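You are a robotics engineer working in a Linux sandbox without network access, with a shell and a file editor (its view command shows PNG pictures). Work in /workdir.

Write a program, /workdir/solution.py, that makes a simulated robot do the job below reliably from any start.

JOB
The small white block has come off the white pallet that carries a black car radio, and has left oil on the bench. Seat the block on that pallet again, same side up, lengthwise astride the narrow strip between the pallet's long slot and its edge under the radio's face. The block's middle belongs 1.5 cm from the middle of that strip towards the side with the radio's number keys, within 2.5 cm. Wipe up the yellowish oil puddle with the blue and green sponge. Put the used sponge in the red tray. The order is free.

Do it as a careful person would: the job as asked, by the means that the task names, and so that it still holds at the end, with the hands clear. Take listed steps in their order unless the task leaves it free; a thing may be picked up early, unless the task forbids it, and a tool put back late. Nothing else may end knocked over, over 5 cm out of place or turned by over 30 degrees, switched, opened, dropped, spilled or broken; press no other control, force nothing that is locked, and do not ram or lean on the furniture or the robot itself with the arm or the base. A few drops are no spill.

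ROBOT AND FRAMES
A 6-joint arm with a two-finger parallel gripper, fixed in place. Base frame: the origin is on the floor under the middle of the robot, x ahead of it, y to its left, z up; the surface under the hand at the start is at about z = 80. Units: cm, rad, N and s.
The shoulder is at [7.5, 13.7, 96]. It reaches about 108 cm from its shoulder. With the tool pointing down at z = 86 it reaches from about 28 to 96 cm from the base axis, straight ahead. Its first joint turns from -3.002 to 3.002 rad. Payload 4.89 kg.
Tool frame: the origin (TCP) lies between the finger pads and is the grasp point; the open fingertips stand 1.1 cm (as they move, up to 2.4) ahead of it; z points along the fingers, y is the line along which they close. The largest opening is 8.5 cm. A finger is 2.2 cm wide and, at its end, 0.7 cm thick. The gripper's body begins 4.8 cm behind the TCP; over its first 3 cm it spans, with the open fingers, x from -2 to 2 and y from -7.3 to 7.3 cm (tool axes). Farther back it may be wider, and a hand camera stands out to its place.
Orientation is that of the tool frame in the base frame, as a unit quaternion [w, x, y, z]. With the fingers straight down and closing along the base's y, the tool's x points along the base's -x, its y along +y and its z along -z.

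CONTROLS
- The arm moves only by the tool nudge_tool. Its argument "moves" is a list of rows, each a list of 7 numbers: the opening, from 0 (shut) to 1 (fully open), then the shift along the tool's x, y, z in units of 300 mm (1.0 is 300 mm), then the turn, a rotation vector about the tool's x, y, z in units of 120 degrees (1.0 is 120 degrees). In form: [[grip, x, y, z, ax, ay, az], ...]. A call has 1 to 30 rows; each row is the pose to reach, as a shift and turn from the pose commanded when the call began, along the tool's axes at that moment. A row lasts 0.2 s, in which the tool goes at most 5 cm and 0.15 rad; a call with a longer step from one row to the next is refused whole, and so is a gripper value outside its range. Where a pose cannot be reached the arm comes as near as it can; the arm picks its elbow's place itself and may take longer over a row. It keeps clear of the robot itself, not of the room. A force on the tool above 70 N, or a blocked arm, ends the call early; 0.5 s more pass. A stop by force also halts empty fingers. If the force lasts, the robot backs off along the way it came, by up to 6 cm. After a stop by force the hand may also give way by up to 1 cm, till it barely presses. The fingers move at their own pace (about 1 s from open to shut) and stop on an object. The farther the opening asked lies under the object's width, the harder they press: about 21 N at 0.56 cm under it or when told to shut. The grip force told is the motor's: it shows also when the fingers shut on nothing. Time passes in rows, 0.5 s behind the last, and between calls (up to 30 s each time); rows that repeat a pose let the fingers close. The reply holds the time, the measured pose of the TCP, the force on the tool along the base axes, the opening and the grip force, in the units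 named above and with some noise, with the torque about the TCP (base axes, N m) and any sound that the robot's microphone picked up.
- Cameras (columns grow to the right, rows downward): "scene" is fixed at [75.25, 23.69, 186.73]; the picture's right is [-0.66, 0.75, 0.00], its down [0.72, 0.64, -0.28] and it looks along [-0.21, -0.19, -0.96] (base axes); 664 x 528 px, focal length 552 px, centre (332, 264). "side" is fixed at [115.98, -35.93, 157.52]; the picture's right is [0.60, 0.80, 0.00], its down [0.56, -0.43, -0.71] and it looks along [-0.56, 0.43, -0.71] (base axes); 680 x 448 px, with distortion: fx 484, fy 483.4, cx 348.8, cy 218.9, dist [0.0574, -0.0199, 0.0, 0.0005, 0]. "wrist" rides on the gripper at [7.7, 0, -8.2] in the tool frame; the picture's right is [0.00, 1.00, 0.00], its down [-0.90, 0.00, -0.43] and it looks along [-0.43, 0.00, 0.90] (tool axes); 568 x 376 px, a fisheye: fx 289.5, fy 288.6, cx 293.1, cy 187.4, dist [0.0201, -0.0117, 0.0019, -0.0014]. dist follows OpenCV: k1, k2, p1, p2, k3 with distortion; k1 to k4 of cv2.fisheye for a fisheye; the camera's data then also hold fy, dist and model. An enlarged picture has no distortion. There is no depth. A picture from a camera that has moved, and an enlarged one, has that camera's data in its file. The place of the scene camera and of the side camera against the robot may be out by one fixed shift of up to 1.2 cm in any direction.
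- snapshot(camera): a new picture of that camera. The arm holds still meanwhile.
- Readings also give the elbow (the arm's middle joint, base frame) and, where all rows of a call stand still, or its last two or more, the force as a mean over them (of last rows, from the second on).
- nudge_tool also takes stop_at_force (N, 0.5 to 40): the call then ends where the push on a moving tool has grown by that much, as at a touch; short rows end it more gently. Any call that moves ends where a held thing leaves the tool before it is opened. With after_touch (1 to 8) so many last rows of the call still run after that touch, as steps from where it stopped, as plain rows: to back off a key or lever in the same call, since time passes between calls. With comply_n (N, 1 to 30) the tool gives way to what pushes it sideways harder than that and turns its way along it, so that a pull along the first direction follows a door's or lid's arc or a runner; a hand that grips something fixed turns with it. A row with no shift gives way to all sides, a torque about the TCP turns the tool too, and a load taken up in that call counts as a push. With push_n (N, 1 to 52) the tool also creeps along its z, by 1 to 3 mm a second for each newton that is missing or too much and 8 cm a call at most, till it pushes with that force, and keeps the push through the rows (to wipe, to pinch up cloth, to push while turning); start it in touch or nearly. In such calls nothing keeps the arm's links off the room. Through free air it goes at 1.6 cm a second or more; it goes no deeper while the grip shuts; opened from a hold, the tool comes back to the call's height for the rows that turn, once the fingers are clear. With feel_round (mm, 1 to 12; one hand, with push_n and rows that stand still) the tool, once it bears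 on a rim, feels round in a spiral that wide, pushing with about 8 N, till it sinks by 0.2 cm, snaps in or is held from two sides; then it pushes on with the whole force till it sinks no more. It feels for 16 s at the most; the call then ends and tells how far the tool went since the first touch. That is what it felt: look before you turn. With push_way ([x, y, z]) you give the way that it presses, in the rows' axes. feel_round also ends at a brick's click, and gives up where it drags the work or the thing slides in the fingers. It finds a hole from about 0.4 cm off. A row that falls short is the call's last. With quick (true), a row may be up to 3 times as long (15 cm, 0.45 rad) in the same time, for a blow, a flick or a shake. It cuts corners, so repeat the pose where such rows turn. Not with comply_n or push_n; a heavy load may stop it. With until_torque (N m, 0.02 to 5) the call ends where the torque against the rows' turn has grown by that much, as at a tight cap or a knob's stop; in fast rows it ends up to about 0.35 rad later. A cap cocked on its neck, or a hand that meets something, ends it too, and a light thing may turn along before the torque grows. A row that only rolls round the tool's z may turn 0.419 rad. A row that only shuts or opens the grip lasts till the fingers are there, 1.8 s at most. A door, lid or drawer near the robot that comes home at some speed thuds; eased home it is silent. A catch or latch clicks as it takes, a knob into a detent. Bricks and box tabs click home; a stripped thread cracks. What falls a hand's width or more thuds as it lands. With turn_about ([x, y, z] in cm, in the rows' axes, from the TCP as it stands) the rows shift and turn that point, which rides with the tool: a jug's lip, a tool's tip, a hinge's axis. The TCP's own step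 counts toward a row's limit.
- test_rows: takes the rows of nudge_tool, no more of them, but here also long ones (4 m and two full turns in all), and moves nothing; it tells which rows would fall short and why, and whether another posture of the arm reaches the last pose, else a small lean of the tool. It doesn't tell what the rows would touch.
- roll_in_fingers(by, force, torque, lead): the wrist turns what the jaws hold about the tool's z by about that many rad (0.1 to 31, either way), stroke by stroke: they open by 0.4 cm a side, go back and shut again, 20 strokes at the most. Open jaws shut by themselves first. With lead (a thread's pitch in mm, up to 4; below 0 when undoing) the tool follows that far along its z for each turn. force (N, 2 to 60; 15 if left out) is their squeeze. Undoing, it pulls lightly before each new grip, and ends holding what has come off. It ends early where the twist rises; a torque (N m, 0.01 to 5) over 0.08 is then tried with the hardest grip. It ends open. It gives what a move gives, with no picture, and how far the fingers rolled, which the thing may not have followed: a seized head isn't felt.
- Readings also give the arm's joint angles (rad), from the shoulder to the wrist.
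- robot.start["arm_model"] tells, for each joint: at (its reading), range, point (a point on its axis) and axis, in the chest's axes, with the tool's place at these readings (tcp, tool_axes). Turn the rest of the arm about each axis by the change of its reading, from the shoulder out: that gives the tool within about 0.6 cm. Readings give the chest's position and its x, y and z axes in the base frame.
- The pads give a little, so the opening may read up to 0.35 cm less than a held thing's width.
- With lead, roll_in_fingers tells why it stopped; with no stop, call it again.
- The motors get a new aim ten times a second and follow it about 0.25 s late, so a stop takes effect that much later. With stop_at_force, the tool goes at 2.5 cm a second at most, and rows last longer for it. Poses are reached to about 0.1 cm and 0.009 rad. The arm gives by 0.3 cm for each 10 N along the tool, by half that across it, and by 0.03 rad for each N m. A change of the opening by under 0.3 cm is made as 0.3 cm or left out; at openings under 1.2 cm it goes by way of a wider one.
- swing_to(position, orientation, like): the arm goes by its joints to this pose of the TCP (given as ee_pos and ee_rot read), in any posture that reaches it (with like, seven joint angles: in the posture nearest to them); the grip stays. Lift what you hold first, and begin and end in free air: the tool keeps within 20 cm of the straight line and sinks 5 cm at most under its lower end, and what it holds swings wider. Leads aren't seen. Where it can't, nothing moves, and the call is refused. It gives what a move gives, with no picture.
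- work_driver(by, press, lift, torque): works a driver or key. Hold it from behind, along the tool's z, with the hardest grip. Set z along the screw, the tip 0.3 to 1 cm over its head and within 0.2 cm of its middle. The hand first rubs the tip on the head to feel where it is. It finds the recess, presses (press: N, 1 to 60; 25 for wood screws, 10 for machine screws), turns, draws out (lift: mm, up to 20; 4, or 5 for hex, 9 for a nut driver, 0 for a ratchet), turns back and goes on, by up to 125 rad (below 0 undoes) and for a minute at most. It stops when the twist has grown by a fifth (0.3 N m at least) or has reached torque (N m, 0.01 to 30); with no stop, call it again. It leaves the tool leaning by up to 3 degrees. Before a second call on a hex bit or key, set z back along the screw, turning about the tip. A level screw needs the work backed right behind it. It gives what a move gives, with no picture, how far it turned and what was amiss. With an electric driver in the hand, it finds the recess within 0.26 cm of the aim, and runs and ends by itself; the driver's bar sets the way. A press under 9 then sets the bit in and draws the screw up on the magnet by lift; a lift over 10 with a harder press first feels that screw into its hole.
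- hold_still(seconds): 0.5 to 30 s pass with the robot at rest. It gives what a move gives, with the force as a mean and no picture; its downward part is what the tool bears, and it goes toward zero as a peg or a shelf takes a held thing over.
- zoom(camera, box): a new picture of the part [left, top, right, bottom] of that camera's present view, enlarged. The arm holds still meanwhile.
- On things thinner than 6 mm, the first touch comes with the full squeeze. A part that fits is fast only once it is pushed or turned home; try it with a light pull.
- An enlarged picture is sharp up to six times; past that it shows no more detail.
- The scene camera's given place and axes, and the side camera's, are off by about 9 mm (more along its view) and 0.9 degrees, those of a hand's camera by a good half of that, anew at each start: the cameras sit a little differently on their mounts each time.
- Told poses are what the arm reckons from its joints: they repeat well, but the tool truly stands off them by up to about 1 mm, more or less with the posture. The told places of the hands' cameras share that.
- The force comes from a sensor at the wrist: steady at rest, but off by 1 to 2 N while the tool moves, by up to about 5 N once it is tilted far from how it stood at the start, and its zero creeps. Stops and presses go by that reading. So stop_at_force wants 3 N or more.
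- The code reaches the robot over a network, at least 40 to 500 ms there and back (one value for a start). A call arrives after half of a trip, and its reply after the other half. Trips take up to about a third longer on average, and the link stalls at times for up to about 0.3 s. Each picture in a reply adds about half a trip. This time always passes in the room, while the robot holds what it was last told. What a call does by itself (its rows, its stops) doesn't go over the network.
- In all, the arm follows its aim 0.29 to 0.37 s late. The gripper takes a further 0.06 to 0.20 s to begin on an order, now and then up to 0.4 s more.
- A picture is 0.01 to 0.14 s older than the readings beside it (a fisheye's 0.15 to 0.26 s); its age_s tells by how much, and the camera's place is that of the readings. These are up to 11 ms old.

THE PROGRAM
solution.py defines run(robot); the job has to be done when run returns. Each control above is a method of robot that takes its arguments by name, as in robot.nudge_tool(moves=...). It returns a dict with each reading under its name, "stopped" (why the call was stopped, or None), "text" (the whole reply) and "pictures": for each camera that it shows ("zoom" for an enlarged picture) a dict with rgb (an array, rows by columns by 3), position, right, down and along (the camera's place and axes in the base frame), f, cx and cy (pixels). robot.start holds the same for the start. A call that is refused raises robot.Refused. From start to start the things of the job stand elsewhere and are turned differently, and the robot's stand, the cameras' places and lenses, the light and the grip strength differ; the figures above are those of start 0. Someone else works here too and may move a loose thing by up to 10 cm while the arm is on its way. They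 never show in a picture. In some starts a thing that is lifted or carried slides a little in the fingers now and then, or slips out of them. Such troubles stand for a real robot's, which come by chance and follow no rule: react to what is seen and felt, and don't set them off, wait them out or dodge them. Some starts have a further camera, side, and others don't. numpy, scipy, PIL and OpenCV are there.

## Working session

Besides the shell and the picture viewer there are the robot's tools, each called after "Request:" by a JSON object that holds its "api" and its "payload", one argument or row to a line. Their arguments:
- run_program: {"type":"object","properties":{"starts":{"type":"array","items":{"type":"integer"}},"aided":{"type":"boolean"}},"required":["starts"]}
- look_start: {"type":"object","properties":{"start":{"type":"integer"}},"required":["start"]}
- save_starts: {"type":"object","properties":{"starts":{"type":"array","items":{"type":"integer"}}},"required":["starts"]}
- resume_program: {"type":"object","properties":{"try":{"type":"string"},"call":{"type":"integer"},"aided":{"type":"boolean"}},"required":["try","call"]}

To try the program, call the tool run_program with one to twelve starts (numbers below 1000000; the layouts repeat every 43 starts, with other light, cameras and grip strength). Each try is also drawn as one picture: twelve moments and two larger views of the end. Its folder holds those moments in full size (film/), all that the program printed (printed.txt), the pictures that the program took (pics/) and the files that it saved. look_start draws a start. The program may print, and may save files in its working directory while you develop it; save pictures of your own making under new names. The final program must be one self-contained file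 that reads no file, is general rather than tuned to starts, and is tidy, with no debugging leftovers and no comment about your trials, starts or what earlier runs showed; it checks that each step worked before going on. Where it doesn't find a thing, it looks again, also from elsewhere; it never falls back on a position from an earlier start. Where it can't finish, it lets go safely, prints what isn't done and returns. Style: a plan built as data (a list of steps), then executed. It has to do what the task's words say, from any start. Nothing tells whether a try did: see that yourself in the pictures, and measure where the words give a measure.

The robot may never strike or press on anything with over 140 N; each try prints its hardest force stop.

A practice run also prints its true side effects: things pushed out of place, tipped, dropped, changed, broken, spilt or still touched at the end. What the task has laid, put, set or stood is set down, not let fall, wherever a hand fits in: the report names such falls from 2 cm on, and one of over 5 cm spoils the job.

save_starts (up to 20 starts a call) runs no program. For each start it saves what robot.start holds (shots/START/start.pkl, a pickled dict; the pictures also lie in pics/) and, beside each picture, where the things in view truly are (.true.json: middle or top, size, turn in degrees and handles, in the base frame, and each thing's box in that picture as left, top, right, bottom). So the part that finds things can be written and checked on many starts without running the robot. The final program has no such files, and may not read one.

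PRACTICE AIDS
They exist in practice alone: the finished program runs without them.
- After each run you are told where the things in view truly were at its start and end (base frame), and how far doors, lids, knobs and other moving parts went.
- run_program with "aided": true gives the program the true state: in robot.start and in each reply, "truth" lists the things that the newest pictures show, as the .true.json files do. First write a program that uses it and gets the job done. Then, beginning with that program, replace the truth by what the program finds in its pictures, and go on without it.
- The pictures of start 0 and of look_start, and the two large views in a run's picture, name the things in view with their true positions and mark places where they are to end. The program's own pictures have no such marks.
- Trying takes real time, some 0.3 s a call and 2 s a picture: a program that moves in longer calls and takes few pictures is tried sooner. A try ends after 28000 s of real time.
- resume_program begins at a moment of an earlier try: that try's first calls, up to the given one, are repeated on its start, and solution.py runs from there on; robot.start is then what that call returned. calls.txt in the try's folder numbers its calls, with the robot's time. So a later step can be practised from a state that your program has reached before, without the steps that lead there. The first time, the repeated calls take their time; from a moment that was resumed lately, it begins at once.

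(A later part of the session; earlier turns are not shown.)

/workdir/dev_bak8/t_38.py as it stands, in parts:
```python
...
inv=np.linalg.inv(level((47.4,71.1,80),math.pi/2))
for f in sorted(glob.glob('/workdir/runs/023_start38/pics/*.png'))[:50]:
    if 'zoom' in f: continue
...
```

Request:
{"api": "run_program", "payload": {
  "starts": [5002,5005,5008,5011,5014,5017,5020,5023,5026,5029,5032,5035],
  "aided": false
}}

```text
start 5002: the program ran to its end; ended at 209 s after 125 calls; force stops 0; side effects: none; picture: runs/047_start5002/film.png
truly, at the start (base frame, cm): small white edge block middle [90.2, -3.4, 80.9], turned -165.0 degrees; pallet front edge top [97.8, 16.8, 80.0], turned -45.0 degrees; sponge middle [44.6, 10.6, 81.6]; reject tray middle [91.9, -37.4, 82.7], turned -91.0 degrees
truly, at the end (base frame, cm): small white edge block middle [98.0, 16.8, 80.9], turned -45.0 degrees; pallet front edge top [97.8, 16.8, 80.0], turned -45.0 degrees; sponge middle [93.2, -37.1, 82.0]; reject tray middle [91.9, -37.4, 82.7], turned -91.0 degrees; screwdriver bit middle [99.0, -18.7, 83.1], turned to -0.0 degrees (shut 0.0, open 360.0); screwdriver chuck middle [100.8, -20.5, 83.1], slid to -0.0 (shut 0.0, open 0.3); radio number one key middle [106.4, 15.7, 92.1], slid to -0.0 (shut 0.0, open 0.1); radio eject key middle [107.7, 14.9, 93.6], slid to -0.0 (shut 0.0, open 0.1); steel screw dish middle [103.9, -11.3, 80.9], turned -45.0 degrees; radio upper right soft key middle [104.7, 16.8, 90.2], slid to -0.0 (shut 0.0, open 0.1); radio number two key middle [107.5, 14.7, 92.1], slid to -0.0 (shut 0.0, open 0.1); radio upper left soft key middle [96.0, 25.5, 90.2], slid to -0.0 (shut 0.0, open 0.1); radio power key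 middle [94.0, 28.5, 93.6], slid to -0.0 (shut 0.0, open 0.1); radio am key middle [94.5, 27.6, 92.0], slid to -0.0 (shut 0.0, open 0.1); radio number three key middle [108.7, 13.8, 92.1], slid to -0.0 (shut 0.0, open 0.1); radio lower right soft key middle [104.5, 16.6, 88.1], slid to -0.0 (shut 0.0, open 0.1)
truly, parts that move: radio power key slides from 0 (shut) to 1 (open) mm: -0 at the start, -0 to -0 on the way, -0 at the end; radio am key slides from 0 (shut) to 1 (open) mm: -0 at the start, -0 to -0 on the way, -0 at the end; radio fm key slides from 0 (shut) to 1 (open) mm: -0 at the start, -0 to -0 on the way, -0 at the end; radio upper right soft key slides from 0 (shut) to 1 (open) mm: -0 at the start, -0 to -0 on the way, -0 at the end; radio number one key slides from 0 (shut) to 1 (open) mm: -0 at the start, -0 to -0 on the way, -0 at the end; radio eject key slides from 0 (shut) to 1 (open) mm: -0 at the start, -0 to -0 on the way, -0 at the end; radio volume knob turns from 0 (shut) to 270 (open) degrees: 0 at the start, 0 to 0 on the way, 0 at the end; radio number two key slides from 0 (shut) to 1 (open) mm: -0 at the start, -0 to -0 on the way, -0 at the end
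setback: the block is no longer where it was
done: the pallet is found and measured
done: the block is seated on the pallet
done: the oil is wiped up
done: the sponge is laid in the red tray
done: the block is in its seat at the end
done: the hand is clear of the work

start 5005: the program ran to its end; ended at 180 s after 106 calls; force stops 0; side effects: none; picture: runs/047_start5005/film.png
truly, at the start (base frame, cm): small white edge block middle [55.1, -60.8, 80.9], turned -167.0 degrees; pallet front edge top [71.0, -57.3, 80.0], turned -90.0 degrees; sponge middle [35.6, -33.9, 81.6]; reject tray middle [31.5, -85.7, 82.7], turned -27.0 degrees
truly, at the end (base frame, cm): small white edge block middle [71.1, -57.5, 80.9], turned -90.0 degrees; pallet front edge top [71.0, -57.3, 80.0], turned -90.0 degrees; sponge middle [31.6, -85.6, 82.0]; reject tray middle [31.5, -85.7, 82.7], turned -27.0 degrees; screwdriver bit middle [46.7, -83.3, 83.1], turned to -0.0 degrees (shut 0.0, open 360.0); screwdriver chuck middle [46.7, -85.8, 83.1], slid to -0.0 (shut 0.0, open 0.3); steel screw dish middle [55.5, -81.5, 80.9], turned -90.0 degrees; radio eject key middle [76.6, -65.7, 93.6], slid to -0.0 (shut 0.0, open 0.1); radio upper right soft key middle [75.9, -62.2, 90.2], slid to -0.0 (shut 0.0, open 0.1); radio upper left soft key middle [75.9, -49.9, 90.2], slid to -0.0 (shut 0.0, open 0.1); radio power key middle [76.6, -46.4, 93.6], slid to -0.0 (shut 0.0, open 0.1); radio am key middle [76.3, -47.3, 92.0], slid to -0.0 (shut 0.0, open 0.1); radio lower right soft key middle [75.6, -62.2, 88.1], slid to -0.0 (shut 0.0, open 0.1); radio disc key middle [76.1, -47.3, 90.4], slid to -0.0 (shut 0.0, open 0.1); radio lower left soft key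 middle [75.6, -49.9, 88.1], slid to -0.0 (shut 0.0, open 0.1); radio fm key middle [76.5, -45.4, 92.0], slid to -0.0 (shut 0.0, open 0.1)
truly, parts that move: radio power key slides from 0 (shut) to 1 (open) mm: -0 at the start, -0 to -0 on the way, -0 at the end; radio am key slides from 0 (shut) to 1 (open) mm: -0 at the start, -0 to -0 on the way, -0 at the end; radio upper left soft key slides from 0 (shut) to 1 (open) mm: -0 at the start, -0 to -0 on the way, -0 at the end; radio fm key slides from 0 (shut) to 1 (open) mm: -0 at the start, -0 to -0 on the way, -0 at the end; radio disc key slides from 0 (shut) to 1 (open) mm: -0 at the start, -0 to -0 on the way, -0 at the end; radio eject key slides from 0 (shut) to 1 (open) mm: -0 at the start, -0 to -0 on the way, -0 at the end; radio upper right soft key slides from 0 (shut) to 1 (open) mm: -0 at the start, -0 to -0 on the way, -0 at the end; radio aux key slides from 0 (shut) to 1 (open) mm: -0 at the start, -0 to -0 on the way, -0 at the end
done: the pallet is found and measured
done: the block is seated on the pallet
done: the oil is wiped up
done: the sponge is laid in the red tray
done: the block is in its seat at the end
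done: the hand is clear of the work

start 5008: the program ran to its end; ended at 264 s after 138 calls; force stops 0; side effects: none; picture: runs/047_start5008/film.png
truly, at the start (base frame, cm): small white edge block middle [76.1, -8.3, 80.9], turned -108.0 degrees; pallet front edge top [90.7, 16.8, 80.0], turned -45.0 degrees; sponge middle [42.3, 10.5, 81.6]; reject tray middle [78.6, -35.2, 82.7], turned -19.0 degrees; scan button middle [46.9, 28.8, 82.6], slid to -0.0 (shut 0.0, open 0.2); yellow code scanner middle [47.7, 27.9, 81.3], turned -45.0 degrees; label printer plug middle [37.0, 46.2, 86.2], turned -45.0 degrees; label printer cord middle [30.6, 44.2, 80.8]; printer lid middle [17.7, 40.3, 88.2], turned to -0.0 degrees (shut 0.0, open 110.0); blue print button middle [14.4, 32.8, 87.7], slid to -0.0 (shut 0.0, open 0.2); radio fm key middle [86.2, 29.1, 92.0], slid to -0.0 (shut 0.0, open 0.1); radio power key middle [87.0, 28.5, 93.6], slid to -0.0 (shut 0.0, open 0.1); radio aux key middle [86.0, 29.0, 90.4], slid to -0.0 (shut 0.0, open 0.1); radio am key middle [87.4, 27.6, 92.0], slid to -0.0 (shut 0.0, open 0.1); radio mute key middle [85.9, 28.8, 88.8], slid to -0.0 (shut 0.0, open 0.1); radio disc key middle [87.3, 27.4, 90.4], slid to -0.0 (shut 0.0, open 0.1)
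truly, at the end (base frame, cm): small white edge block middle [90.9, 16.7, 80.9], turned -45.0 degrees; pallet front edge top [90.7, 16.8, 80.0], turned -45.0 degrees; sponge middle [78.4, -35.2, 82.0]; reject tray middle [78.6, -35.2, 82.7], turned -20.0 degrees; screwdriver bit middle [91.9, -18.8, 83.1], turned to -0.0 degrees (shut 0.0, open 360.0); screwdriver chuck middle [93.7, -20.6, 83.1], slid to -0.0 (shut 0.0, open 0.3); radio eject key middle [100.6, 14.9, 93.6], slid to -0.0 (shut 0.0, open 0.1); radio upper right soft key middle [97.6, 16.8, 90.2], slid to -0.0 (shut 0.0, open 0.1); steel screw dish middle [96.9, -11.3, 80.9], turned -45.0 degrees; radio upper left soft key middle [88.9, 25.5, 90.2], slid to -0.0 (shut 0.0, open 0.1); radio power key middle [87.0, 28.5, 93.6], slid to -0.0 (shut 0.0, open 0.1); radio am key middle [87.4, 27.6, 92.0], slid to -0.0 (shut 0.0, open 0.1); radio lower right soft key middle [97.4, 16.6, 88.1], slid to -0.0 (shut 0.0, open 0.1); radio disc key middle [87.3, 27.4, 90.4], slid to -0.0 (shut 0.0, open 0.1); radio lower left soft key middle [88.7, 25.3, 88.1], slid to -0.0 (shut 0.0, open 0.1); radio fm key middle [86.2, 29.1, 92.0], slid to -0.0 (shut 0.0, open 0.1)
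truly, parts that move: scan button slides from 0 (shut) to 2 (open) mm: -0 at the start, -0 to -0 on the way, -0 at the end; printer lid turns from 0 (shut) to 110 (open) degrees: -0 at the start, -0 to -0 on the way, -0 at the end; blue print button slides from 0 (shut) to 2 (open) mm: -0 at the start, -0 to -0 on the way, -0 at the end; radio fm key slides from 0 (shut) to 1 (open) mm: -0 at the start, -0 to -0 on the way, -0 at the end; radio power key slides from 0 (shut) to 1 (open) mm: -0 at the start, -0 to -0 on the way, -0 at the end; radio aux key slides from 0 (shut) to 1 (open) mm: -0 at the start, -0 to -0 on the way, -0 at the end; radio am key slides from 0 (shut) to 1 (open) mm: -0 at the start, -0 to -0 on the way, -0 at the end; radio mute key slides from 0 (shut) to 1 (open) mm: -0 at the start, -0 to -0 on the way, -0 at the end
setback: the block has slid too far in the fingers
done: the pallet is found and measured
done: the block is seated on the pallet
done: the oil is wiped up
done: the sponge is laid in the red tray
done: the block is in its seat at the end
done: the hand is clear of the work

start 5011: the program ran to its end; ended at 332 s after 160 calls; force stops 0; side effects: none; picture: runs/047_start5011/film.png
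truly, at the start (base frame, cm): small white edge block middle [52.5, 60.2, 80.9], turned 144.0 degrees; pallet front edge top [52.3, 71.0, 80.0], turned 0.0 degrees; sponge middle [27.4, 45.3, 81.6]; reject tray middle [67.7, 27.0, 82.7], turned 62.0 degrees
truly, at the end (base frame, cm): small white edge block middle [52.4, 71.1, 80.9], turned 0.0 degrees; pallet front edge top [52.3, 71.0, 80.0], turned 0.0 degrees; sponge middle [67.6, 26.9, 82.0]; reject tray middle [67.7, 27.0, 82.7], turned 62.0 degrees; screwdriver bit middle [78.2, 46.7, 83.1], turned to -0.0 degrees (shut 0.0, open 360.0); screwdriver chuck middle [80.8, 46.7, 83.1], slid to -0.0 (shut 0.0, open 0.3); radio number one key middle [59.2, 76.3, 92.1], slid to -0.0 (shut 0.0, open 0.1); radio eject key middle [60.7, 76.7, 93.6], slid to -0.0 (shut 0.0, open 0.1); steel screw dish middle [76.5, 55.5, 80.9], turned 0.0 degrees; radio upper right soft key middle [57.2, 75.9, 90.2], slid to -0.0 (shut 0.0, open 0.1); radio number four key middle [59.2, 76.1, 90.8], slid to -0.0 (shut 0.0, open 0.1); radio number two key middle [60.7, 76.4, 92.1], slid to -0.0 (shut 0.0, open 0.1); radio upper left soft key middle [44.9, 75.9, 90.2], slid to -0.0 (shut 0.0, open 0.1); radio power key middle [41.4, 76.7, 93.6], slid to -0.0 (shut 0.0, open 0.1); radio am key middle [42.3, 76.3, 92.0], slid to -0.0 (shut 0.0, open 0.1); radio number five key middle [60.7, 76.3, 90.8], slid to -0.0 (shut 0.0, open 0.1)
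truly, parts that move: radio power key slides from 0 (shut) to 1 (open) mm: -0 at the start, -0 to -0 on the way, -0 at the end; radio am key slides from 0 (shut) to 1 (open) mm: -0 at the start, -0 to -0 on the way, -0 at the end; radio fm key slides from 0 (shut) to 1 (open) mm: -0 at the start, -0 to -0 on the way, -0 at the end; radio upper left soft key slides from 0 (shut) to 1 (open) mm: -0 at the start, -0 to -0 on the way, -0 at the end; radio disc key slides from 0 (shut) to 1 (open) mm: -0 at the start, -0 to -0 on the way, -0 at the end; radio aux key slides from 0 (shut) to 1 (open) mm: -0 at the start, -0 to -0 on the way, -0 at the end; radio test key slides from 0 (shut) to 1 (open) mm: -0 at the start, -0 to -0 on the way, -0 at the end; radio lower left soft key slides from 0 (shut) to 1 (open) mm: -0 at the start, -0 to -0 on the way, -0 at the end
setback: the fingers missed the block
done: the pallet is found and measured
done: the block is seated on the pallet
done: the oil is wiped up
done: the sponge is laid in the red tray
done: the block is in its seat at the end
done: the hand is clear of the work

start 5014: the program ran to its end; ended at 297 s after 160 calls; force stops 0; side effects: none; picture: runs/047_start5014/film.png
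truly, at the start (base frame, cm): small white edge block middle [98.0, 2.7, 80.9], turned -6.0 degrees; pallet front edge top [97.8, 16.8, 80.0], turned -45.0 degrees; sponge middle [75.4, 20.2, 81.7]; reject tray middle [85.8, -33.7, 82.7], turned 119.0 degrees; scan button middle [54.0, 28.8, 82.6], slid to -0.0 (shut 0.0, open 0.2); yellow code scanner middle [54.8, 27.9, 81.3], turned -45.0 degrees; label printer plug middle [44.1, 46.2, 86.2], turned -45.0 degrees; blue print button middle [21.5, 32.8, 87.7], slid to -0.0 (shut 0.0, open 0.2); printer lid middle [24.7, 40.3, 88.2], turned to -0.0 degrees (shut 0.0, open 110.0); label printer cord middle [37.6, 44.2, 80.8]; label printer middle [22.3, 37.9, 83.9], turned -45.0 degrees
truly, at the end (base frame, cm): small white edge block middle [98.0, 16.8, 80.9], turned -45.0 degrees; pallet front edge top [97.8, 16.8, 80.0], turned -45.0 degrees; sponge middle [86.1, -34.0, 82.0]; reject tray middle [85.8, -33.7, 82.7], turned 119.0 degrees; screwdriver bit middle [99.0, -18.8, 83.1], turned to -0.0 degrees (shut 0.0, open 360.0); screwdriver chuck middle [100.8, -20.6, 83.1], slid to -0.0 (shut 0.0, open 0.3); radio number one key middle [106.4, 15.7, 92.1], slid to -0.0 (shut 0.0, open 0.1); radio eject key middle [107.7, 14.9, 93.6], slid to -0.0 (shut 0.0, open 0.1); radio upper right soft key middle [104.7, 16.8, 90.2], slid to -0.0 (shut 0.0, open 0.1); steel screw dish middle [103.9, -11.3, 80.9], turned -45.0 degrees; radio number four key middle [106.3, 15.5, 90.8], slid to -0.0 (shut 0.0, open 0.1); radio number two key middle [107.5, 14.7, 92.1], slid to -0.0 (shut 0.0, open 0.1); radio upper left soft key middle [96.0, 25.5, 90.2], slid to -0.0 (shut 0.0, open 0.1); radio power key middle [94.0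, 28.5, 93.6], slid to -0.0 (shut 0.0, open 0.1); radio am key middle [94.5, 27.6, 92.0], slid to -0.0 (shut 0.0, open 0.1); radio number five key middle [107.4, 14.6, 90.8], slid to -0.0 (shut 0.0, open 0.1)
truly, parts that move: scan button slides from 0 (shut) to 2 (open) mm: -0 at the start, -0 to -0 on the way, -0 at the end; blue print button slides from 0 (shut) to 2 (open) mm: -0 at the start, -0 to -0 on the way, -0 at the end; printer lid turns from 0 (shut) to 110 (open) degrees: -0 at the start, -0 to -0 on the way, -0 at the end; radio power key slides from 0 (shut) to 1 (open) mm: -0 at the start, -0 to -0 on the way, -0 at the end; radio am key slides from 0 (shut) to 1 (open) mm: -0 at the start, -0 to -0 on the way, -0 at the end; radio fm key slides from 0 (shut) to 1 (open) mm: -0 at the start, -0 to -0 on the way, -0 at the end; radio upper left soft key slides from 0 (shut) to 1 (open) mm: -0 at the start, -0 to -0 on the way, -0 at the end; radio disc key slides from 0 (shut) to 1 (open) mm: -0 at the start, -0 to -0 on the way, -0 at the end
setback: the thing slipped out of the fingers
done: the pallet is found and measured
done: the block is seated on the pallet
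done: the oil is wiped up
done: the sponge is laid in the red tray
done: the block is in its seat at the end
done: the hand is clear of the work

start 5017: the program ran to its end; ended at 271 s after 135 calls; force stops 0; side effects: none; picture: runs/047_start5017/film.png
truly, at the start (base frame, cm): small white edge block middle [87.2, -9.1, 80.9], turned 112.0 degrees; pallet front edge top [94.3, 13.2, 80.0], turned -45.0 degrees; sponge middle [46.6, 6.0, 81.6]; reject tray middle [77.4, -27.7, 82.7], turned 33.0 degrees; scan button middle [50.4, 25.2, 82.6], slid to -0.0 (shut 0.0, open 0.2); yellow code scanner middle [51.3, 24.4, 81.3], turned -45.0 degrees; label printer plug middle [40.5, 42.6, 86.2], turned -45.0 degrees; radio power key middle [90.5, 25.0, 93.6], slid to -0.0 (shut 0.0, open 0.1)
truly, at the end (base frame, cm): small white edge block middle [94.6, 13.0, 80.9], turned -45.0 degrees; pallet front edge top [94.3, 13.2, 80.0], turned -45.0 degrees; sponge middle [77.4, -28.0, 82.0]; reject tray middle [77.4, -27.7, 82.7], turned 33.0 degrees; screwdriver bit middle [95.4, -22.3, 83.1], turned to -0.0 degrees (shut 0.0, open 360.0); screwdriver chuck middle [97.2, -24.1, 83.1], slid to -0.0 (shut 0.0, open 0.3); steel screw dish middle [100.4, -14.8, 80.9], turned -45.0 degrees; radio number one key middle [102.8, 12.1, 92.1], slid to -0.0 (shut 0.0, open 0.1); radio eject key middle [104.2, 11.3, 93.6], slid to -0.0 (shut 0.0, open 0.1); radio upper right soft key middle [101.1, 13.3, 90.2], slid to -0.0 (shut 0.0, open 0.1); radio number four key middle [102.7, 12.0, 90.8], slid to -0.0 (shut 0.0, open 0.1); radio number two key middle [104.0, 11.2, 92.1], slid to -0.0 (shut 0.0, open 0.1); radio upper left soft key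 middle [92.4, 21.9, 90.2], slid to -0.0 (shut 0.0, open 0.1); radio number five key middle [103.9, 11.0, 90.8], slid to -0.0 (shut 0.0, open 0.1); radio number seven key middle [102.6, 11.9, 89.5], slid to -0.0 (shut 0.0, open 0.1); radio power key middle [90.5, 25.0, 93.6], slid to -0.0 (shut 0.0, open 0.1)
truly, parts that move: scan button slides from 0 (shut) to 2 (open) mm: -0 at the start, -0 to -0 on the way, -0 at the end; radio power key slides from 0 (shut) to 1 (open) mm: -0 at the start, -0 to -0 on the way, -0 at the end; radio am key slides from 0 (shut) to 1 (open) mm: -0 at the start, -0 to -0 on the way, -0 at the end; radio upper left soft key slides from 0 (shut) to 1 (open) mm: -0 at the start, -0 to -0 on the way, -0 at the end; radio fm key slides from 0 (shut) to 1 (open) mm: -0 at the start, -0 to -0 on the way, -0 at the end; radio disc key slides from 0 (shut) to 1 (open) mm: -0 at the start, -0 to -0 on the way, -0 at the end; radio eject key slides from 0 (shut) to 1 (open) mm: -0 at the start, -0 to -0 on the way, -0 at the end; radio number one key slides from 0 (shut) to 1 (open) mm: -0 at the start, -0 to -0 on the way, -0 at the end
done: the pallet is found and measured
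done: the block is seated on the pallet
done: the oil is wiped up
done: the sponge is laid in the red tray
done: the block is in its seat at the end
done: the hand is clear of the work

start 5020: the program ran to its end; ended at 256 s after 135 calls; force stops 0; side effects: none; picture: runs/047_start5020/film.png
truly, at the start (base frame, cm): small white edge block middle [80.6, -4.1, 80.9], turned 70.0 degrees; pallet front edge top [94.3, 20.3, 80.0], turned -45.0 degrees; sponge middle [73.5, 9.6, 81.6]; reject tray middle [75.1, -18.7, 82.7], turned 171.0 degrees; scan button middle [50.4, 32.3, 82.6], slid to -0.0 (shut 0.0, open 0.2); yellow code scanner middle [51.3, 31.5, 81.3], turned -45.0 degrees; label printer plug middle [40.5, 49.7, 86.2], turned -45.0 degrees; blue print button middle [18.0, 36.3, 87.7], slid to -0.0 (shut 0.0, open 0.2); printer lid middle [21.2, 43.8, 88.2], turned to -0.0 degrees (shut 0.0, open 110.0); label printer cord middle [34.1, 47.7, 80.8]; label printer middle [18.8, 41.4, 83.9], turned -45.0 degrees
truly, at the end (base frame, cm): small white edge block middle [94.5, 20.2, 80.9], turned -45.0 degrees; pallet front edge top [94.3, 20.3, 80.0], turned -45.0 degrees; sponge middle [74.9, -18.6, 82.0]; reject tray middle [75.1, -18.7, 82.7], turned 171.0 degrees; screwdriver bit middle [95.4, -15.2, 83.1], turned to -0.0 degrees (shut 0.0, open 360.0); screwdriver chuck middle [97.2, -17.0, 83.1], slid to -0.0 (shut 0.0, open 0.3); radio number one key middle [102.8, 19.2, 92.1], slid to -0.0 (shut 0.0, open 0.1); radio eject key middle [104.2, 18.4, 93.6], slid to -0.0 (shut 0.0, open 0.1); radio upper right soft key middle [101.1, 20.3, 90.2], slid to -0.0 (shut 0.0, open 0.1); steel screw dish middle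 [100.4, -7.8, 80.9], turned -45.0 degrees; radio number four key middle [102.7, 19.1, 90.8], slid to -0.0 (shut 0.0, open 0.1); radio number two key middle [104.0, 18.2, 92.1], slid to -0.0 (shut 0.0, open 0.1); radio upper left soft key middle [92.4, 29.0, 90.2], slid to -0.0 (shut 0.0, open 0.1); radio power key middle [90.5, 32.0, 93.6], slid to -0.0 (shut 0.0, open 0.1); radio am key middle [91.0, 31.1, 92.0], slid to -0.0 (shut 0.0, open 0.1); radio number five key middle [103.9, 18.1, 90.8], slid to -0.0 (shut 0.0, open 0.1)
truly, parts that move: scan button slides from 0 (shut) to 2 (open) mm: -0 at the start, -0 to -0 on the way, -0 at the end; blue print button slides from 0 (shut) to 2 (open) mm: -0 at the start, -0 to -0 on the way, -0 at the end; printer lid turns from 0 (shut) to 110 (open) degrees: -0 at the start, -0 to -0 on the way, -0 at the end; radio power key slides from 0 (shut) to 1 (open) mm: -0 at the start, -0 to -0 on the way, -0 at the end; radio am key slides from 0 (shut) to 1 (open) mm: -0 at the start, -0 to -0 on the way, -0 at the end; radio upper left soft key slides from 0 (shut) to 1 (open) mm: -0 at the start, -0 to -0 on the way, -0 at the end; radio fm key slides from 0 (shut) to 1 (open) mm: -0 at the start, -0 to -0 on the way, -0 at the end; radio disc key slides from 0 (shut) to 1 (open) mm: -0 at the start, -0 to -0 on the way, -0 at the end
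done: the pallet is found and measured
done: the block is seated on the pallet
done: the oil is wiped up
done: the sponge is laid in the red tray
done: the block is in its seat at the end
done: the hand is clear of the work

start 5023: the program ran to its end; ended at 240 s after 135 calls; force stops 0; side effects: none; picture: runs/047_start5023/film.png
truly, at the start (base frame, cm): small white edge block middle [89.0, 5.2, 80.9], turned 111.0 degrees; pallet front edge top [94.2, 20.3, 80.0], turned -45.0 degrees; sponge middle [40.4, 12.2, 81.6]; reject tray middle [86.3, -37.9, 82.7], turned -163.0 degrees
truly, at the end (base frame, cm): small white edge block middle [94.5, 20.2, 80.9], turned -45.0 degrees; pallet front edge top [94.2, 20.3, 80.0], turned -45.0 degrees; sponge middle [86.3, -38.1, 82.0]; reject tray middle [86.3, -37.9, 82.7], turned -163.0 degrees; screwdriver bit middle [95.4, -15.2, 83.1], turned to -0.0 degrees (shut 0.0, open 360.0); screwdriver chuck middle [97.2, -17.0, 83.1], slid to -0.0 (shut 0.0, open 0.3); steel screw dish middle [100.4, -7.7, 80.9], turned -45.0 degrees; radio number one key middle [102.8, 19.2, 92.1], slid to -0.0 (shut 0.0, open 0.1); radio eject key middle [104.2, 18.4, 93.6], slid to -0.0 (shut 0.0, open 0.1); radio upper right soft key middle [101.1, 20.4, 90.2], slid to -0.0 (shut 0.0, open 0.1); radio number four key middle [102.7, 19.1, 90.8], slid to -0.0 (shut 0.0, open 0.1); radio number two key middle [104.0, 18.3, 92.1], slid to -0.0 (shut 0.0, open 0.1); radio upper left soft key middle [92.4, 29.1, 90.2], slid to -0.0 (shut 0.0, open 0.1); radio power key middle [90.5, 32.1, 93.6], slid to -0.0 (shut 0.0, open 0.1); radio number five key middle [103.9, 18.1, 90.8], slid to -0.0 (shut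 0.0, open 0.1); radio number seven key middle [102.6, 19.0, 89.5], slid to -0.0 (shut 0.0, open 0.1)
truly, parts that move: radio power key slides from 0 (shut) to 1 (open) mm: -0 at the start, -0 to -0 on the way, -0 at the end; radio am key slides from 0 (shut) to 1 (open) mm: -0 at the start, -0 to -0 on the way, -0 at the end; radio upper left soft key slides from 0 (shut) to 1 (open) mm: -0 at the start, -0 to -0 on the way, -0 at the end; radio eject key slides from 0 (shut) to 1 (open) mm: -0 at the start, -0 to -0 on the way, -0 at the end; radio number one key slides from 0 (shut) to 1 (open) mm: -0 at the start, -0 to -0 on the way, -0 at the end; radio upper right soft key slides from 0 (shut) to 1 (open) mm: -0 at the start, -0 to -0 on the way, -0 at the end; radio fm key slides from 0 (shut) to 1 (open) mm: -0 at the start, -0 to -0 on the way, -0 at the end; radio disc key slides from 0 (shut) to 1 (open) mm: -0 at the start, -0 to -0 on the way, -0 at the end
done: the pallet is found and measured
done: the block is seated on the pallet
done: the oil is wiped up
done: the sponge is laid in the red tray
done: the block is in its seat at the end
done: the hand is clear of the work

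start 5026: the program ran to its end; ended at 277 s after 138 calls; force stops 0; side effects: none; picture: runs/047_start5026/film.png
truly, at the start (base frame, cm): small white edge block middle [52.2, 43.8, 80.9], turned 164.0 degrees; pallet front edge top [47.3, 71.0, 80.0], turned 0.0 degrees; sponge middle [25.1, 54.9, 81.6]; reject tray middle [56.5, 53.8, 82.7], turned 100.0 degrees; scan button middle [7.8, 48.5, 82.6], slid to -0.0 (shut 0.0, open 0.2); yellow code scanner middle [9.0, 48.5, 81.3], turned 0.0 degrees
truly, at the end (base frame, cm): small white edge block middle [47.6, 71.1, 80.9], turned 0.0 degrees; pallet front edge top [47.3, 71.0, 80.0], turned 0.0 degrees; sponge middle [50.8, 53.9, 82.0]; reject tray middle [50.7, 54.1, 82.7], turned 100.0 degrees; screwdriver bit middle [73.2, 46.7, 83.1], turned to -0.0 degrees (shut 0.0, open 360.0); screwdriver chuck middle [75.8, 46.7, 83.1], slid to -0.0 (shut 0.0, open 0.3); radio number one key middle [54.2, 76.3, 92.1], slid to -0.0 (shut 0.0, open 0.1); radio eject key middle [55.7, 76.7, 93.6], slid to -0.0 (shut 0.0, open 0.1); steel screw dish middle [71.5, 55.5, 80.9], turned 0.0 degrees; radio upper right soft key middle [52.2, 75.9, 90.2], slid to -0.0 (shut 0.0, open 0.1); radio number four key middle [54.2, 76.1, 90.8], slid to -0.0 (shut 0.0, open 0.1); radio number two key middle [55.7, 76.4, 92.1], slid to -0.0 (shut 0.0, open 0.1); radio upper left soft key middle [39.9, 75.9, 90.2], slid to -0.0 (shut 0.0, open 0.1); radio power key middle [36.4, 76.7, 93.6], slid to -0.0 (shut 0.0, open 0.1); radio number five key middle [55.7, 76.3, 90.8], slid to -0.0 (shut 0.0, open 0.1); radio am key middle [37.3, 76.3, 92.0], slid to -0.0 (shut 0.0, open 0.1)
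truly, parts that move: scan button slides from 0 (shut) to 2 (open) mm: -0 at the start, -0 to -0 on the way, -0 at the end; radio power key slides from 0 (shut) to 1 (open) mm: -0 at the start, -0 to -0 on the way, -0 at the end; radio am key slides from 0 (shut) to 1 (open) mm: -0 at the start, -0 to -0 on the way, -0 at the end; radio upper left soft key slides from 0 (shut) to 1 (open) mm: -0 at the start, -0 to -0 on the way, -0 at the end; radio eject key slides from 0 (shut) to 1 (open) mm: -0 at the start, -0 to -0 on the way, -0 at the end; radio number one key slides from 0 (shut) to 1 (open) mm: -0 at the start, -0 to -0 on the way, -0 at the end; radio fm key slides from 0 (shut) to 1 (open) mm: -0 at the start, -0 to -0 on the way, -0 at the end; radio disc key slides from 0 (shut) to 1 (open) mm: -0 at the start, -0 to -0 on the way, -0 at the end
done: the pallet is found and measured
done: the block is seated on the pallet
done: the oil is wiped up
done: the sponge is laid in the red tray
done: the block is in its seat at the end
done: the hand is clear of the work

start 5029: the program ran to its end; ended at 200 s after 107 calls; force stops 0; side effects: none; picture: runs/047_start5029/film.png
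truly, at the start (base frame, cm): small white edge block middle [86.4, 2.0, 80.9], turned -145.0 degrees; pallet front edge top [94.3, 13.2, 80.0], turned -45.0 degrees; sponge middle [69.0, 17.0, 81.6]; reject tray middle [85.9, -32.9, 82.7], turned 158.0 degrees; scan button middle [50.4, 25.2, 82.6], slid to -0.0 (shut 0.0, open 0.2); radio power key middle [90.5, 25.0, 93.6], slid to -0.0 (shut 0.0, open 0.1); yellow code scanner middle [51.3, 24.4, 81.3], turned -45.0 degrees; radio fm key middle [89.7, 25.6, 92.0], slid to -0.0 (shut 0.0, open 0.1); radio am key middle [91.0, 24.0, 92.0], slid to -0.0 (shut 0.0, open 0.1); radio aux key middle [89.6, 25.4, 90.4], slid to -0.0 (shut 0.0, open 0.1); radio disc key middle [90.8, 23.9, 90.4], slid to -0.0 (shut 0.0, open 0.1); radio upper left soft key middle [92.4, 21.9, 90.2], slid to -0.0 (shut 0.0, open 0.1); radio mute key middle [89.4, 25.3, 88.8], slid to -0.0 (shut 0.0, open 0.1); radio test key middle [90.7, 23.7, 88.8], slid to -0.0 (shut 0.0, open 0.1); radio lower left soft key middle [92.2, 21.7, 88.1], slid to -0.0 (shut 0.0, open 0.1); radio volume knob middle [89.2, 23.9, 85.5], turned to 0.0 degrees (shut 0.0, open 270.0)
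truly, at the end (base frame, cm): small white edge block middle [94.4, 13.2, 80.9], turned -45.0 degrees; pallet front edge top [94.3, 13.2, 80.0], turned -45.0 degrees; sponge middle [85.7, -32.8, 82.0]; reject tray middle [85.9, -32.9, 82.7], turned 158.0 degrees; screwdriver bit middle [95.4, -22.3, 83.1], turned to -0.0 degrees (shut 0.0, open 360.0); screwdriver chuck middle [97.2, -24.1, 83.1], slid to -0.0 (shut 0.0, open 0.3); radio number one key middle [102.8, 12.1, 92.1], slid to -0.0 (shut 0.0, open 0.1); radio eject key middle [104.2, 11.3, 93.6], slid to -0.0 (shut 0.0, open 0.1); radio upper right soft key middle [101.1, 13.3, 90.2], slid to -0.0 (shut 0.0, open 0.1); steel screw dish middle [100.4, -14.8, 80.9], turned -45.0 degrees; radio number four key middle [102.7, 12.0, 90.8], slid to -0.0 (shut 0.0, open 0.1); radio number two key middle [104.0, 11.2, 92.1], slid to -0.0 (shut 0.0, open 0.1); radio upper left soft key middle [92.4, 21.9, 90.2], slid to -0.0 (shut 0.0, open 0.1); radio power key middle [90.5, 25.0, 93.6], slid to -0.0 (shut 0.0, open 0.1); radio am key middle [91.0, 24.0, 92.0], slid to -0.0 (shut 0.0, open 0.1); radio number five key middle [103.9, 11.0, 90.8], slid to -0.0 (shut 0.0, open 0.1)
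truly, parts that move: scan button slides from 0 (shut) to 2 (open) mm: -0 at the start, -0 to -0 on the way, -0 at the end; radio power key slides from 0 (shut) to 1 (open) mm: -0 at the start, -0 to -0 on the way, -0 at the end; radio fm key slides from 0 (shut) to 1 (open) mm: -0 at the start, -0 to -0 on the way, -0 at the end; radio am key slides from 0 (shut) to 1 (open) mm: -0 at the start, -0 to -0 on the way, -0 at the end; radio aux key slides from 0 (shut) to 1 (open) mm: -0 at the start, -0 to -0 on the way, -0 at the end; radio disc key slides from 0 (shut) to 1 (open) mm: -0 at the start, -0 to -0 on the way, -0 at the end; radio upper left soft key slides from 0 (shut) to 1 (open) mm: -0 at the start, -0 to -0 on the way, -0 at the end; radio mute key slides from 0 (shut) to 1 (open) mm: -0 at the start, -0 to -0 on the way, -0 at the end
done: the pallet is found and measured
done: the block is seated on the pallet
done: the oil is wiped up
done: the sponge is laid in the red tray
done: the block is in its seat at the end
done: the hand is clear of the work

start 5032: the program ran to its end; ended at 273 s after 133 calls; force stops 0; side effects: none; picture: runs/047_start5032/film.png
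truly, at the start (base frame, cm): small white edge block middle [95.4, 1.5, 80.9], turned 24.0 degrees; pallet front edge top [97.8, 16.8, 80.0], turned -45.0 degrees; sponge middle [45.3, 14.3, 81.6]; reject tray middle [86.6, -28.4, 82.7], turned -174.0 degrees; label printer plug middle [44.1, 46.2, 86.2], turned -45.0 degrees; printer lid middle [24.7, 40.3, 88.2], turned to -0.0 degrees (shut 0.0, open 110.0); label printer cord middle [37.6, 44.2, 80.8]; scan button middle [54.0, 28.8, 82.6], slid to -0.0 (shut 0.0, open 0.2); yellow code scanner middle [54.8, 27.9, 81.3], turned -45.0 degrees; blue print button middle [21.5, 32.8, 87.7], slid to -0.0 (shut 0.0, open 0.2); label printer middle [22.3, 37.9, 83.9], turned -45.0 degrees; ink pad middle [14.7, 54.3, 80.8], turned 45.0 degrees; marker pen middle [8.5, 41.7, 80.9], turned 25.0 degrees
truly, at the end (base frame, cm): small white edge block middle [98.0, 16.6, 80.9], turned -46.0 degrees; pallet front edge top [97.8, 16.8, 80.0], turned -45.0 degrees; sponge middle [86.5, -28.4, 82.0]; reject tray middle [86.6, -28.4, 82.7], turned -174.0 degrees; screwdriver bit middle [99.0, -18.8, 83.1], turned to -0.0 degrees (shut 0.0, open 360.0); screwdriver chuck middle [100.8, -20.6, 83.1], slid to -0.0 (shut 0.0, open 0.3); radio number one key middle [106.4, 15.7, 92.1], slid to -0.0 (shut 0.0, open 0.1); radio eject key middle [107.7, 14.9, 93.6], slid to -0.0 (shut 0.0, open 0.1); radio upper right soft key middle [104.7, 16.8, 90.2], slid to -0.0 (shut 0.0, open 0.1); steel screw dish middle [103.9, -11.3, 80.9], turned -45.0 degrees; radio number four key middle [106.3, 15.5, 90.8], slid to -0.0 (shut 0.0, open 0.1); radio number two key middle [107.5, 14.7, 92.1], slid to -0.0 (shut 0.0, open 0.1);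 radio upper left soft key middle [96.0, 25.5, 90.2], slid to -0.0 (shut 0.0, open 0.1); radio power key middle [94.0, 28.5, 93.6], slid to -0.0 (shut 0.0, open 0.1); radio am key middle [94.5, 27.6, 92.0], slid to -0.0 (shut 0.0, open 0.1); radio number five key middle [107.4, 14.6, 90.8], slid to -0.0 (shut 0.0, open 0.1)
truly, parts that move: printer lid turns from 0 (shut) to 110 (open) degrees: -0 at the start, -0 to -0 on the way, -0 at the end; scan button slides from 0 (shut) to 2 (open) mm: -0 at the start, -0 to -0 on the way, -0 at the end; blue print button slides from 0 (shut) to 2 (open) mm: -0 at the start, -0 to -0 on the way, -0 at the end; radio power key slides from 0 (shut) to 1 (open) mm: -0 at the start, -0 to -0 on the way, -0 at the end; radio am key slides from 0 (shut) to 1 (open) mm: -0 at the start, -0 to -0 on the way, -0 at the end; radio fm key slides from 0 (shut) to 1 (open) mm: -0 at the start, -0 to -0 on the way, -0 at the end; radio upper left soft key slides from 0 (shut) to 1 (open) mm: -0 at the start, -0 to -0 on the way, -0 at the end; radio disc key slides from 0 (shut) to 1 (open) mm: -0 at the start, -0 to -0 on the way, -0 at the end
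done: the pallet is found and measured
done: the block is seated on the pallet
done: the oil is wiped up
done: the sponge is laid in the red tray
done: the block is in its seat at the end
done: the hand is clear of the work

start 5035: the program ran to its end; ended at 252 s after 134 calls; force stops 0; side effects: none; picture: runs/047_start5035/film.png
truly, at the start (base frame, cm): small white edge block middle [87.5, 5.4, 80.9], turned 154.0 degrees; pallet front edge top [94.3, 13.2, 80.0], turned -45.0 degrees; sponge middle [45.3, -5.0, 81.6]; reject tray middle [79.1, -28.8, 82.7], turned -25.0 degrees; scan button middle [50.4, 25.2, 82.6], slid to -0.0 (shut 0.0, open 0.2); yellow code scanner middle [51.3, 24.4, 81.3], turned -45.0 degrees; label printer plug middle [40.5, 42.6, 86.2], turned -45.0 degrees; printer lid middle [21.2, 36.7, 88.2], turned to -0.0 degrees (shut 0.0, open 110.0); blue print button middle [18.0, 29.3, 87.7], slid to -0.0 (shut 0.0, open 0.2); label printer cord middle [34.1, 40.7, 80.8]; label printer middle [18.8, 34.4, 83.9], turned -45.0 degrees
truly, at the end (base frame, cm): small white edge block middle [94.5, 13.2, 80.9], turned -45.0 degrees; pallet front edge top [94.3, 13.2, 80.0], turned -45.0 degrees; sponge middle [79.0, -28.9, 82.0]; reject tray middle [79.1, -28.8, 82.7], turned -26.0 degrees; screwdriver bit middle [95.4, -22.3, 83.1], turned to -0.0 degrees (shut 0.0, open 360.0); screwdriver chuck middle [97.2, -24.1, 83.1], slid to -0.0 (shut 0.0, open 0.3); radio number one key middle [102.8, 12.1, 92.1], slid to -0.0 (shut 0.0, open 0.1); radio eject key middle [104.2, 11.3, 93.6], slid to -0.0 (shut 0.0, open 0.1); steel screw dish middle [100.4, -14.8, 80.9], turned -45.0 degrees; radio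 upper right soft key middle [101.1, 13.3, 90.2], slid to -0.0 (shut 0.0, open 0.1); radio number four key middle [102.7, 12.0, 90.8], slid to -0.0 (shut 0.0, open 0.1); radio number two key middle [104.0, 11.2, 92.1], slid to -0.0 (shut 0.0, open 0.1); radio upper left soft key middle [92.4, 21.9, 90.2], slid to -0.0 (shut 0.0, open 0.1); radio power key middle [90.5, 25.0, 93.6], slid to -0.0 (shut 0.0, open 0.1); radio am key middle [91.0, 24.0, 92.0], slid to -0.0 (shut 0.0, open 0.1); radio number five key middle [103.9, 11.0, 90.8], slid to -0.0 (shut 0.0, open 0.1)
truly, parts that move: scan button slides from 0 (shut) to 2 (open) mm: -0 at the start, -0 to -0 on the way, -0 at the end; printer lid turns from 0 (shut) to 110 (open) degrees: -0 at the start, -0 to -0 on the way, -0 at the end; blue print button slides from 0 (shut) to 2 (open) mm: -0 at the start, -0 to -0 on the way, -0 at the end; radio power key slides from 0 (shut) to 1 (open) mm: -0 at the start, -0 to -0 on the way, -0 at the end; radio am key slides from 0 (shut) to 1 (open) mm: -0 at the start, -0 to -0 on the way, -0 at the end; radio upper left soft key slides from 0 (shut) to 1 (open) mm: -0 at the start, -0 to -0 on the way, -0 at the end; radio fm key slides from 0 (shut) to 1 (open) mm: -0 at the start, -0 to -0 on the way, -0 at the end; radio disc key slides from 0 (shut) to 1 (open) mm: -0 at the start, -0 to -0 on the way, -0 at the end
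done: the pallet is found and measured
done: the block is seated on the pallet
done: the oil is wiped up
done: the sponge is laid in the red tray
done: the block is in its seat at the end
done: the hand is clear of the work
```

```bash
cd /workdir && python3 dev/t_oil3.py 47; md5sum solution.py runs/047_start5035/solution.py
```

```text
5259554ca87d89d677910be80dcde578  solution.py
5259554ca87d89d677910be80dcde578  runs/047_start5035/solution.py
```

View /workdir/runs/047_start5026/film.png

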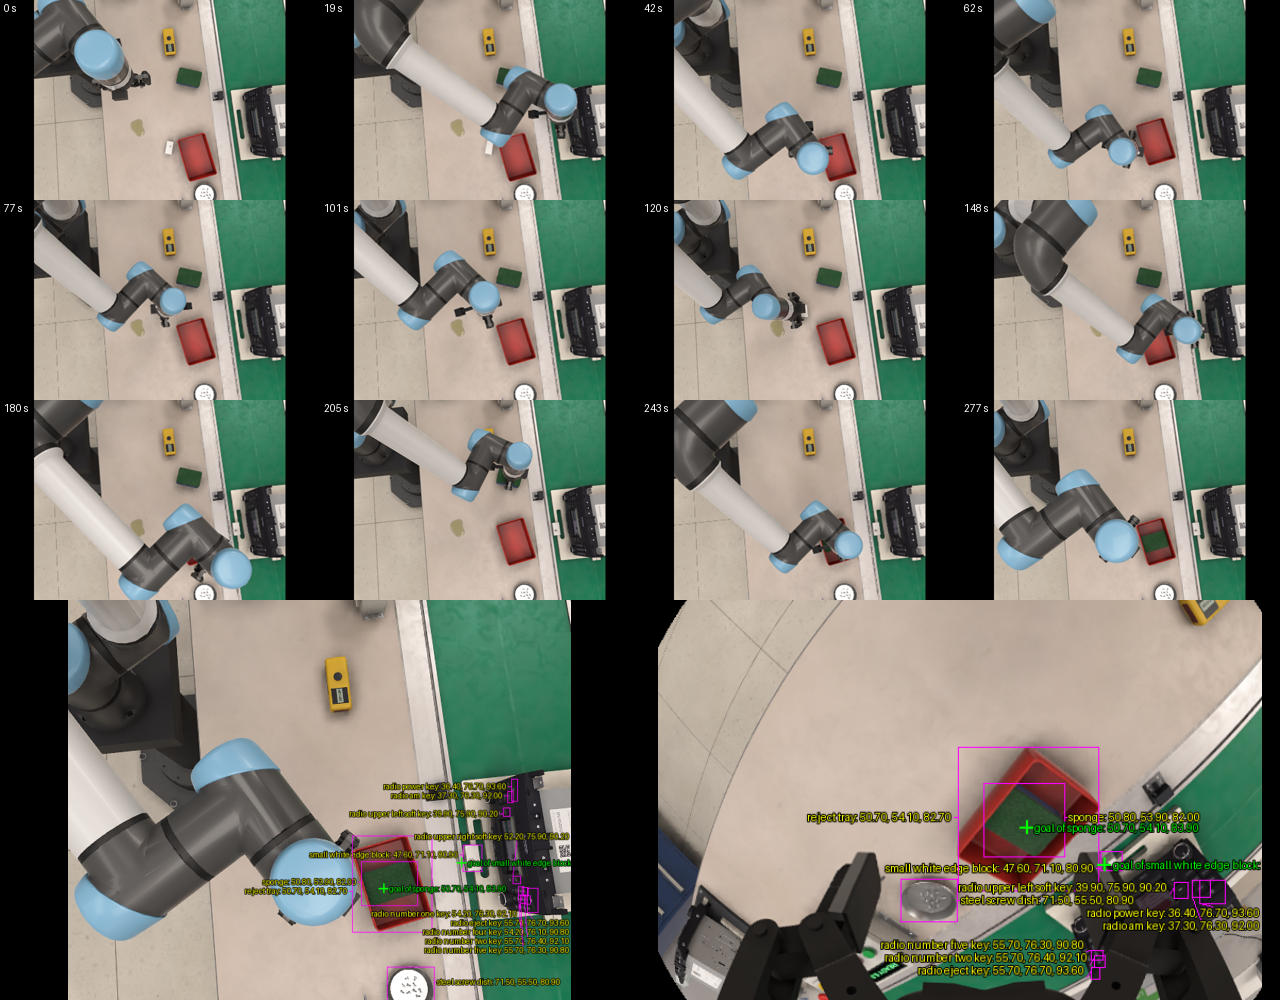

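View /workdir/runs/047_start5011/film.png

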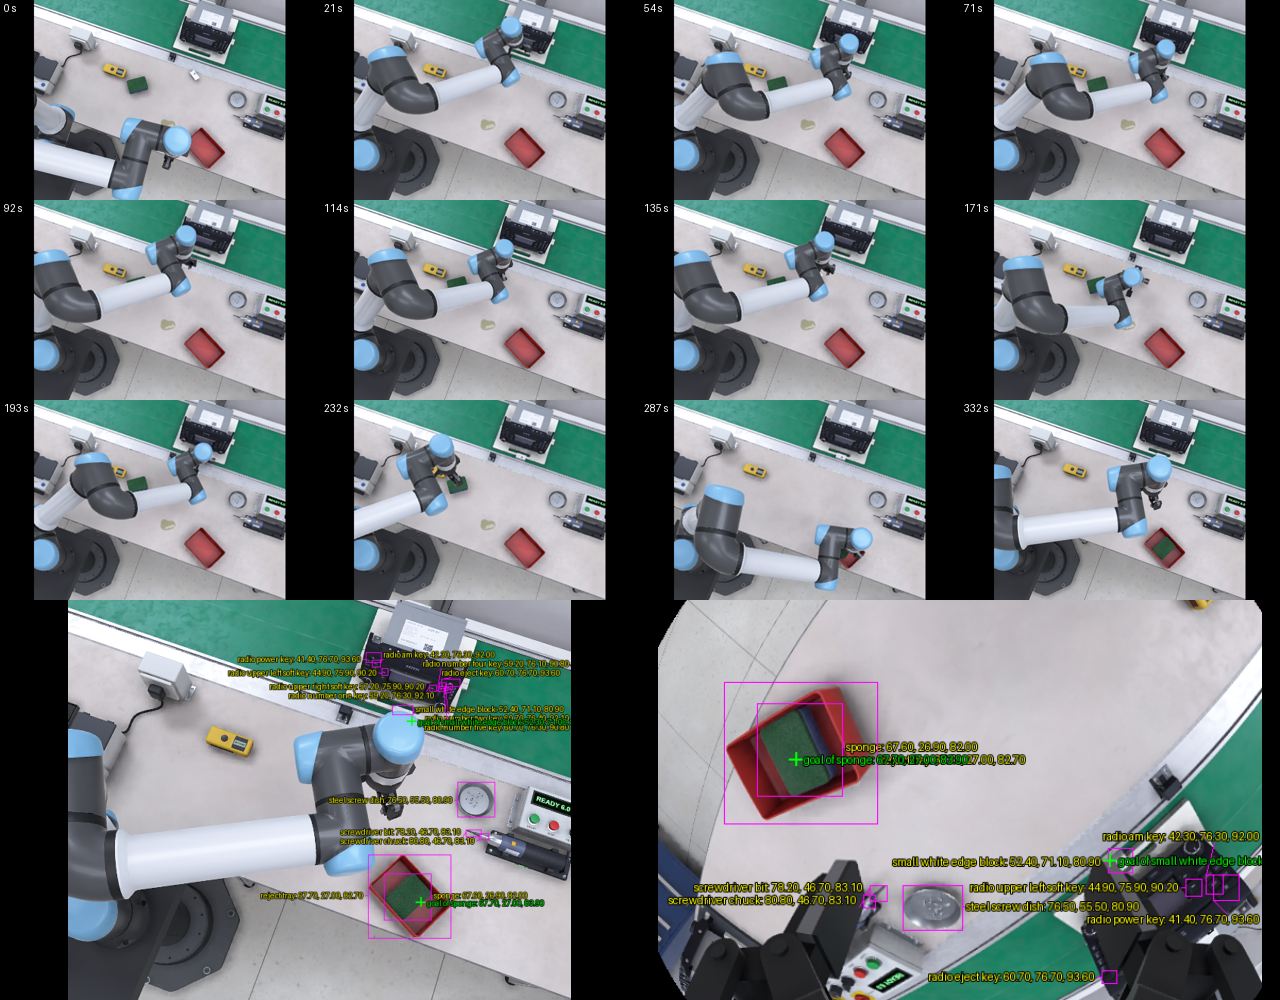

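```bash
cd /workdir && python3 - <<'E'
import glob,cv2,numpy as np
def sheet(d,lo,hi,out):
    fs=[f for f in sorted(glob.glob(d+'/pics/*.png')) if lo<=int(f.split('/')[-1][:3])<=hi][:16]
    T=[]
    for f in fs:
        im=cv2.imread(f); s=min(320/im.shape[1],240/im.shape[0]); im=cv2.resize(im,None,fx=s,fy=s,interpolation=cv2.INTER_AREA)
        t=np.zeros((240,320,3),'u1'); t[:im.shape[0],:im.shape[1]]=im[:240,:320]
        cv2.putText(t,f.split('/')[-1],(3,14),0,.5,(0,0,255),1); T.append(t)
    while len(T)%4: T.append(T[0]*0)
    cv2.imwrite(out,np.vstack([np.hstack(T[i:i+4]) for i in range(0,len(T),4)]))
sheet('runs/047_start5026',14,42,'tmp/s5026.png')
sheet('runs/047_start5011',16,52,'tmp/s5011.png')
E
sed -n 14,36p runs/047_start5026/calls.txt | tr '\n' ';'; echo; sed -n 14,46p runs/047_start5011/calls.txt | tr '\n' ';'
```

```text
14 34.2 s hold_still;15 34.5 s snapshot;16 36.2 s hold_still;17 36.5 s zoom;18 42.3 s nudge_tool;19 43.6 s hold_still;20 43.9 s zoom;21 50.5 s nudge_tool;22 52.1 s nudge_tool;23 53.6 s nudge_tool;24 54.9 s hold_still;25 56.2 s hold_still;26 56.5 s zoom;27 58.3 s nudge_tool;28 60.2 s nudge_tool;29 62.5 s nudge_tool;30 63.7 s hold_still;31 64.0 s snapshot;32 64.4 s snapshot;33 70.1 s nudge_tool;34 74.7 s nudge_tool;35 77.2 s nudge_tool;36 78.8 s nudge_tool;
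14 36.7 s hold_still;15 37.2 s snapshot;16 39.2 s hold_still;17 39.7 s zoom;18 45.9 s nudge_tool;19 47.4 s hold_still;20 47.8 s zoom;21 53.9 s nudge_tool;22 55.6 s nudge_tool;23 57.0 s hold_still;24 58.5 s hold_still;25 59.0 s zoom;26 60.8 s nudge_tool;27 63.1 s nudge_tool;28 65.0 s nudge_tool;29 66.4 s hold_still;30 67.9 s hold_still;31 69.6 s nudge_tool;32 71.0 s hold_still;33 72.9 s nudge_tool;34 74.6 s nudge_tool;35 76.0 s hold_still;36 77.9 s nudge_tool;37 79.4 s hold_still;38 79.8 s snapshot;39 81.8 s hold_still;40 82.3 s zoom;41 84.5 s hold_still;42 85.0 s zoom;43 91.7 s nudge_tool;44 93.2 s hold_still;45 93.6 s zoom;46 100.8 s nudge_tool;
```

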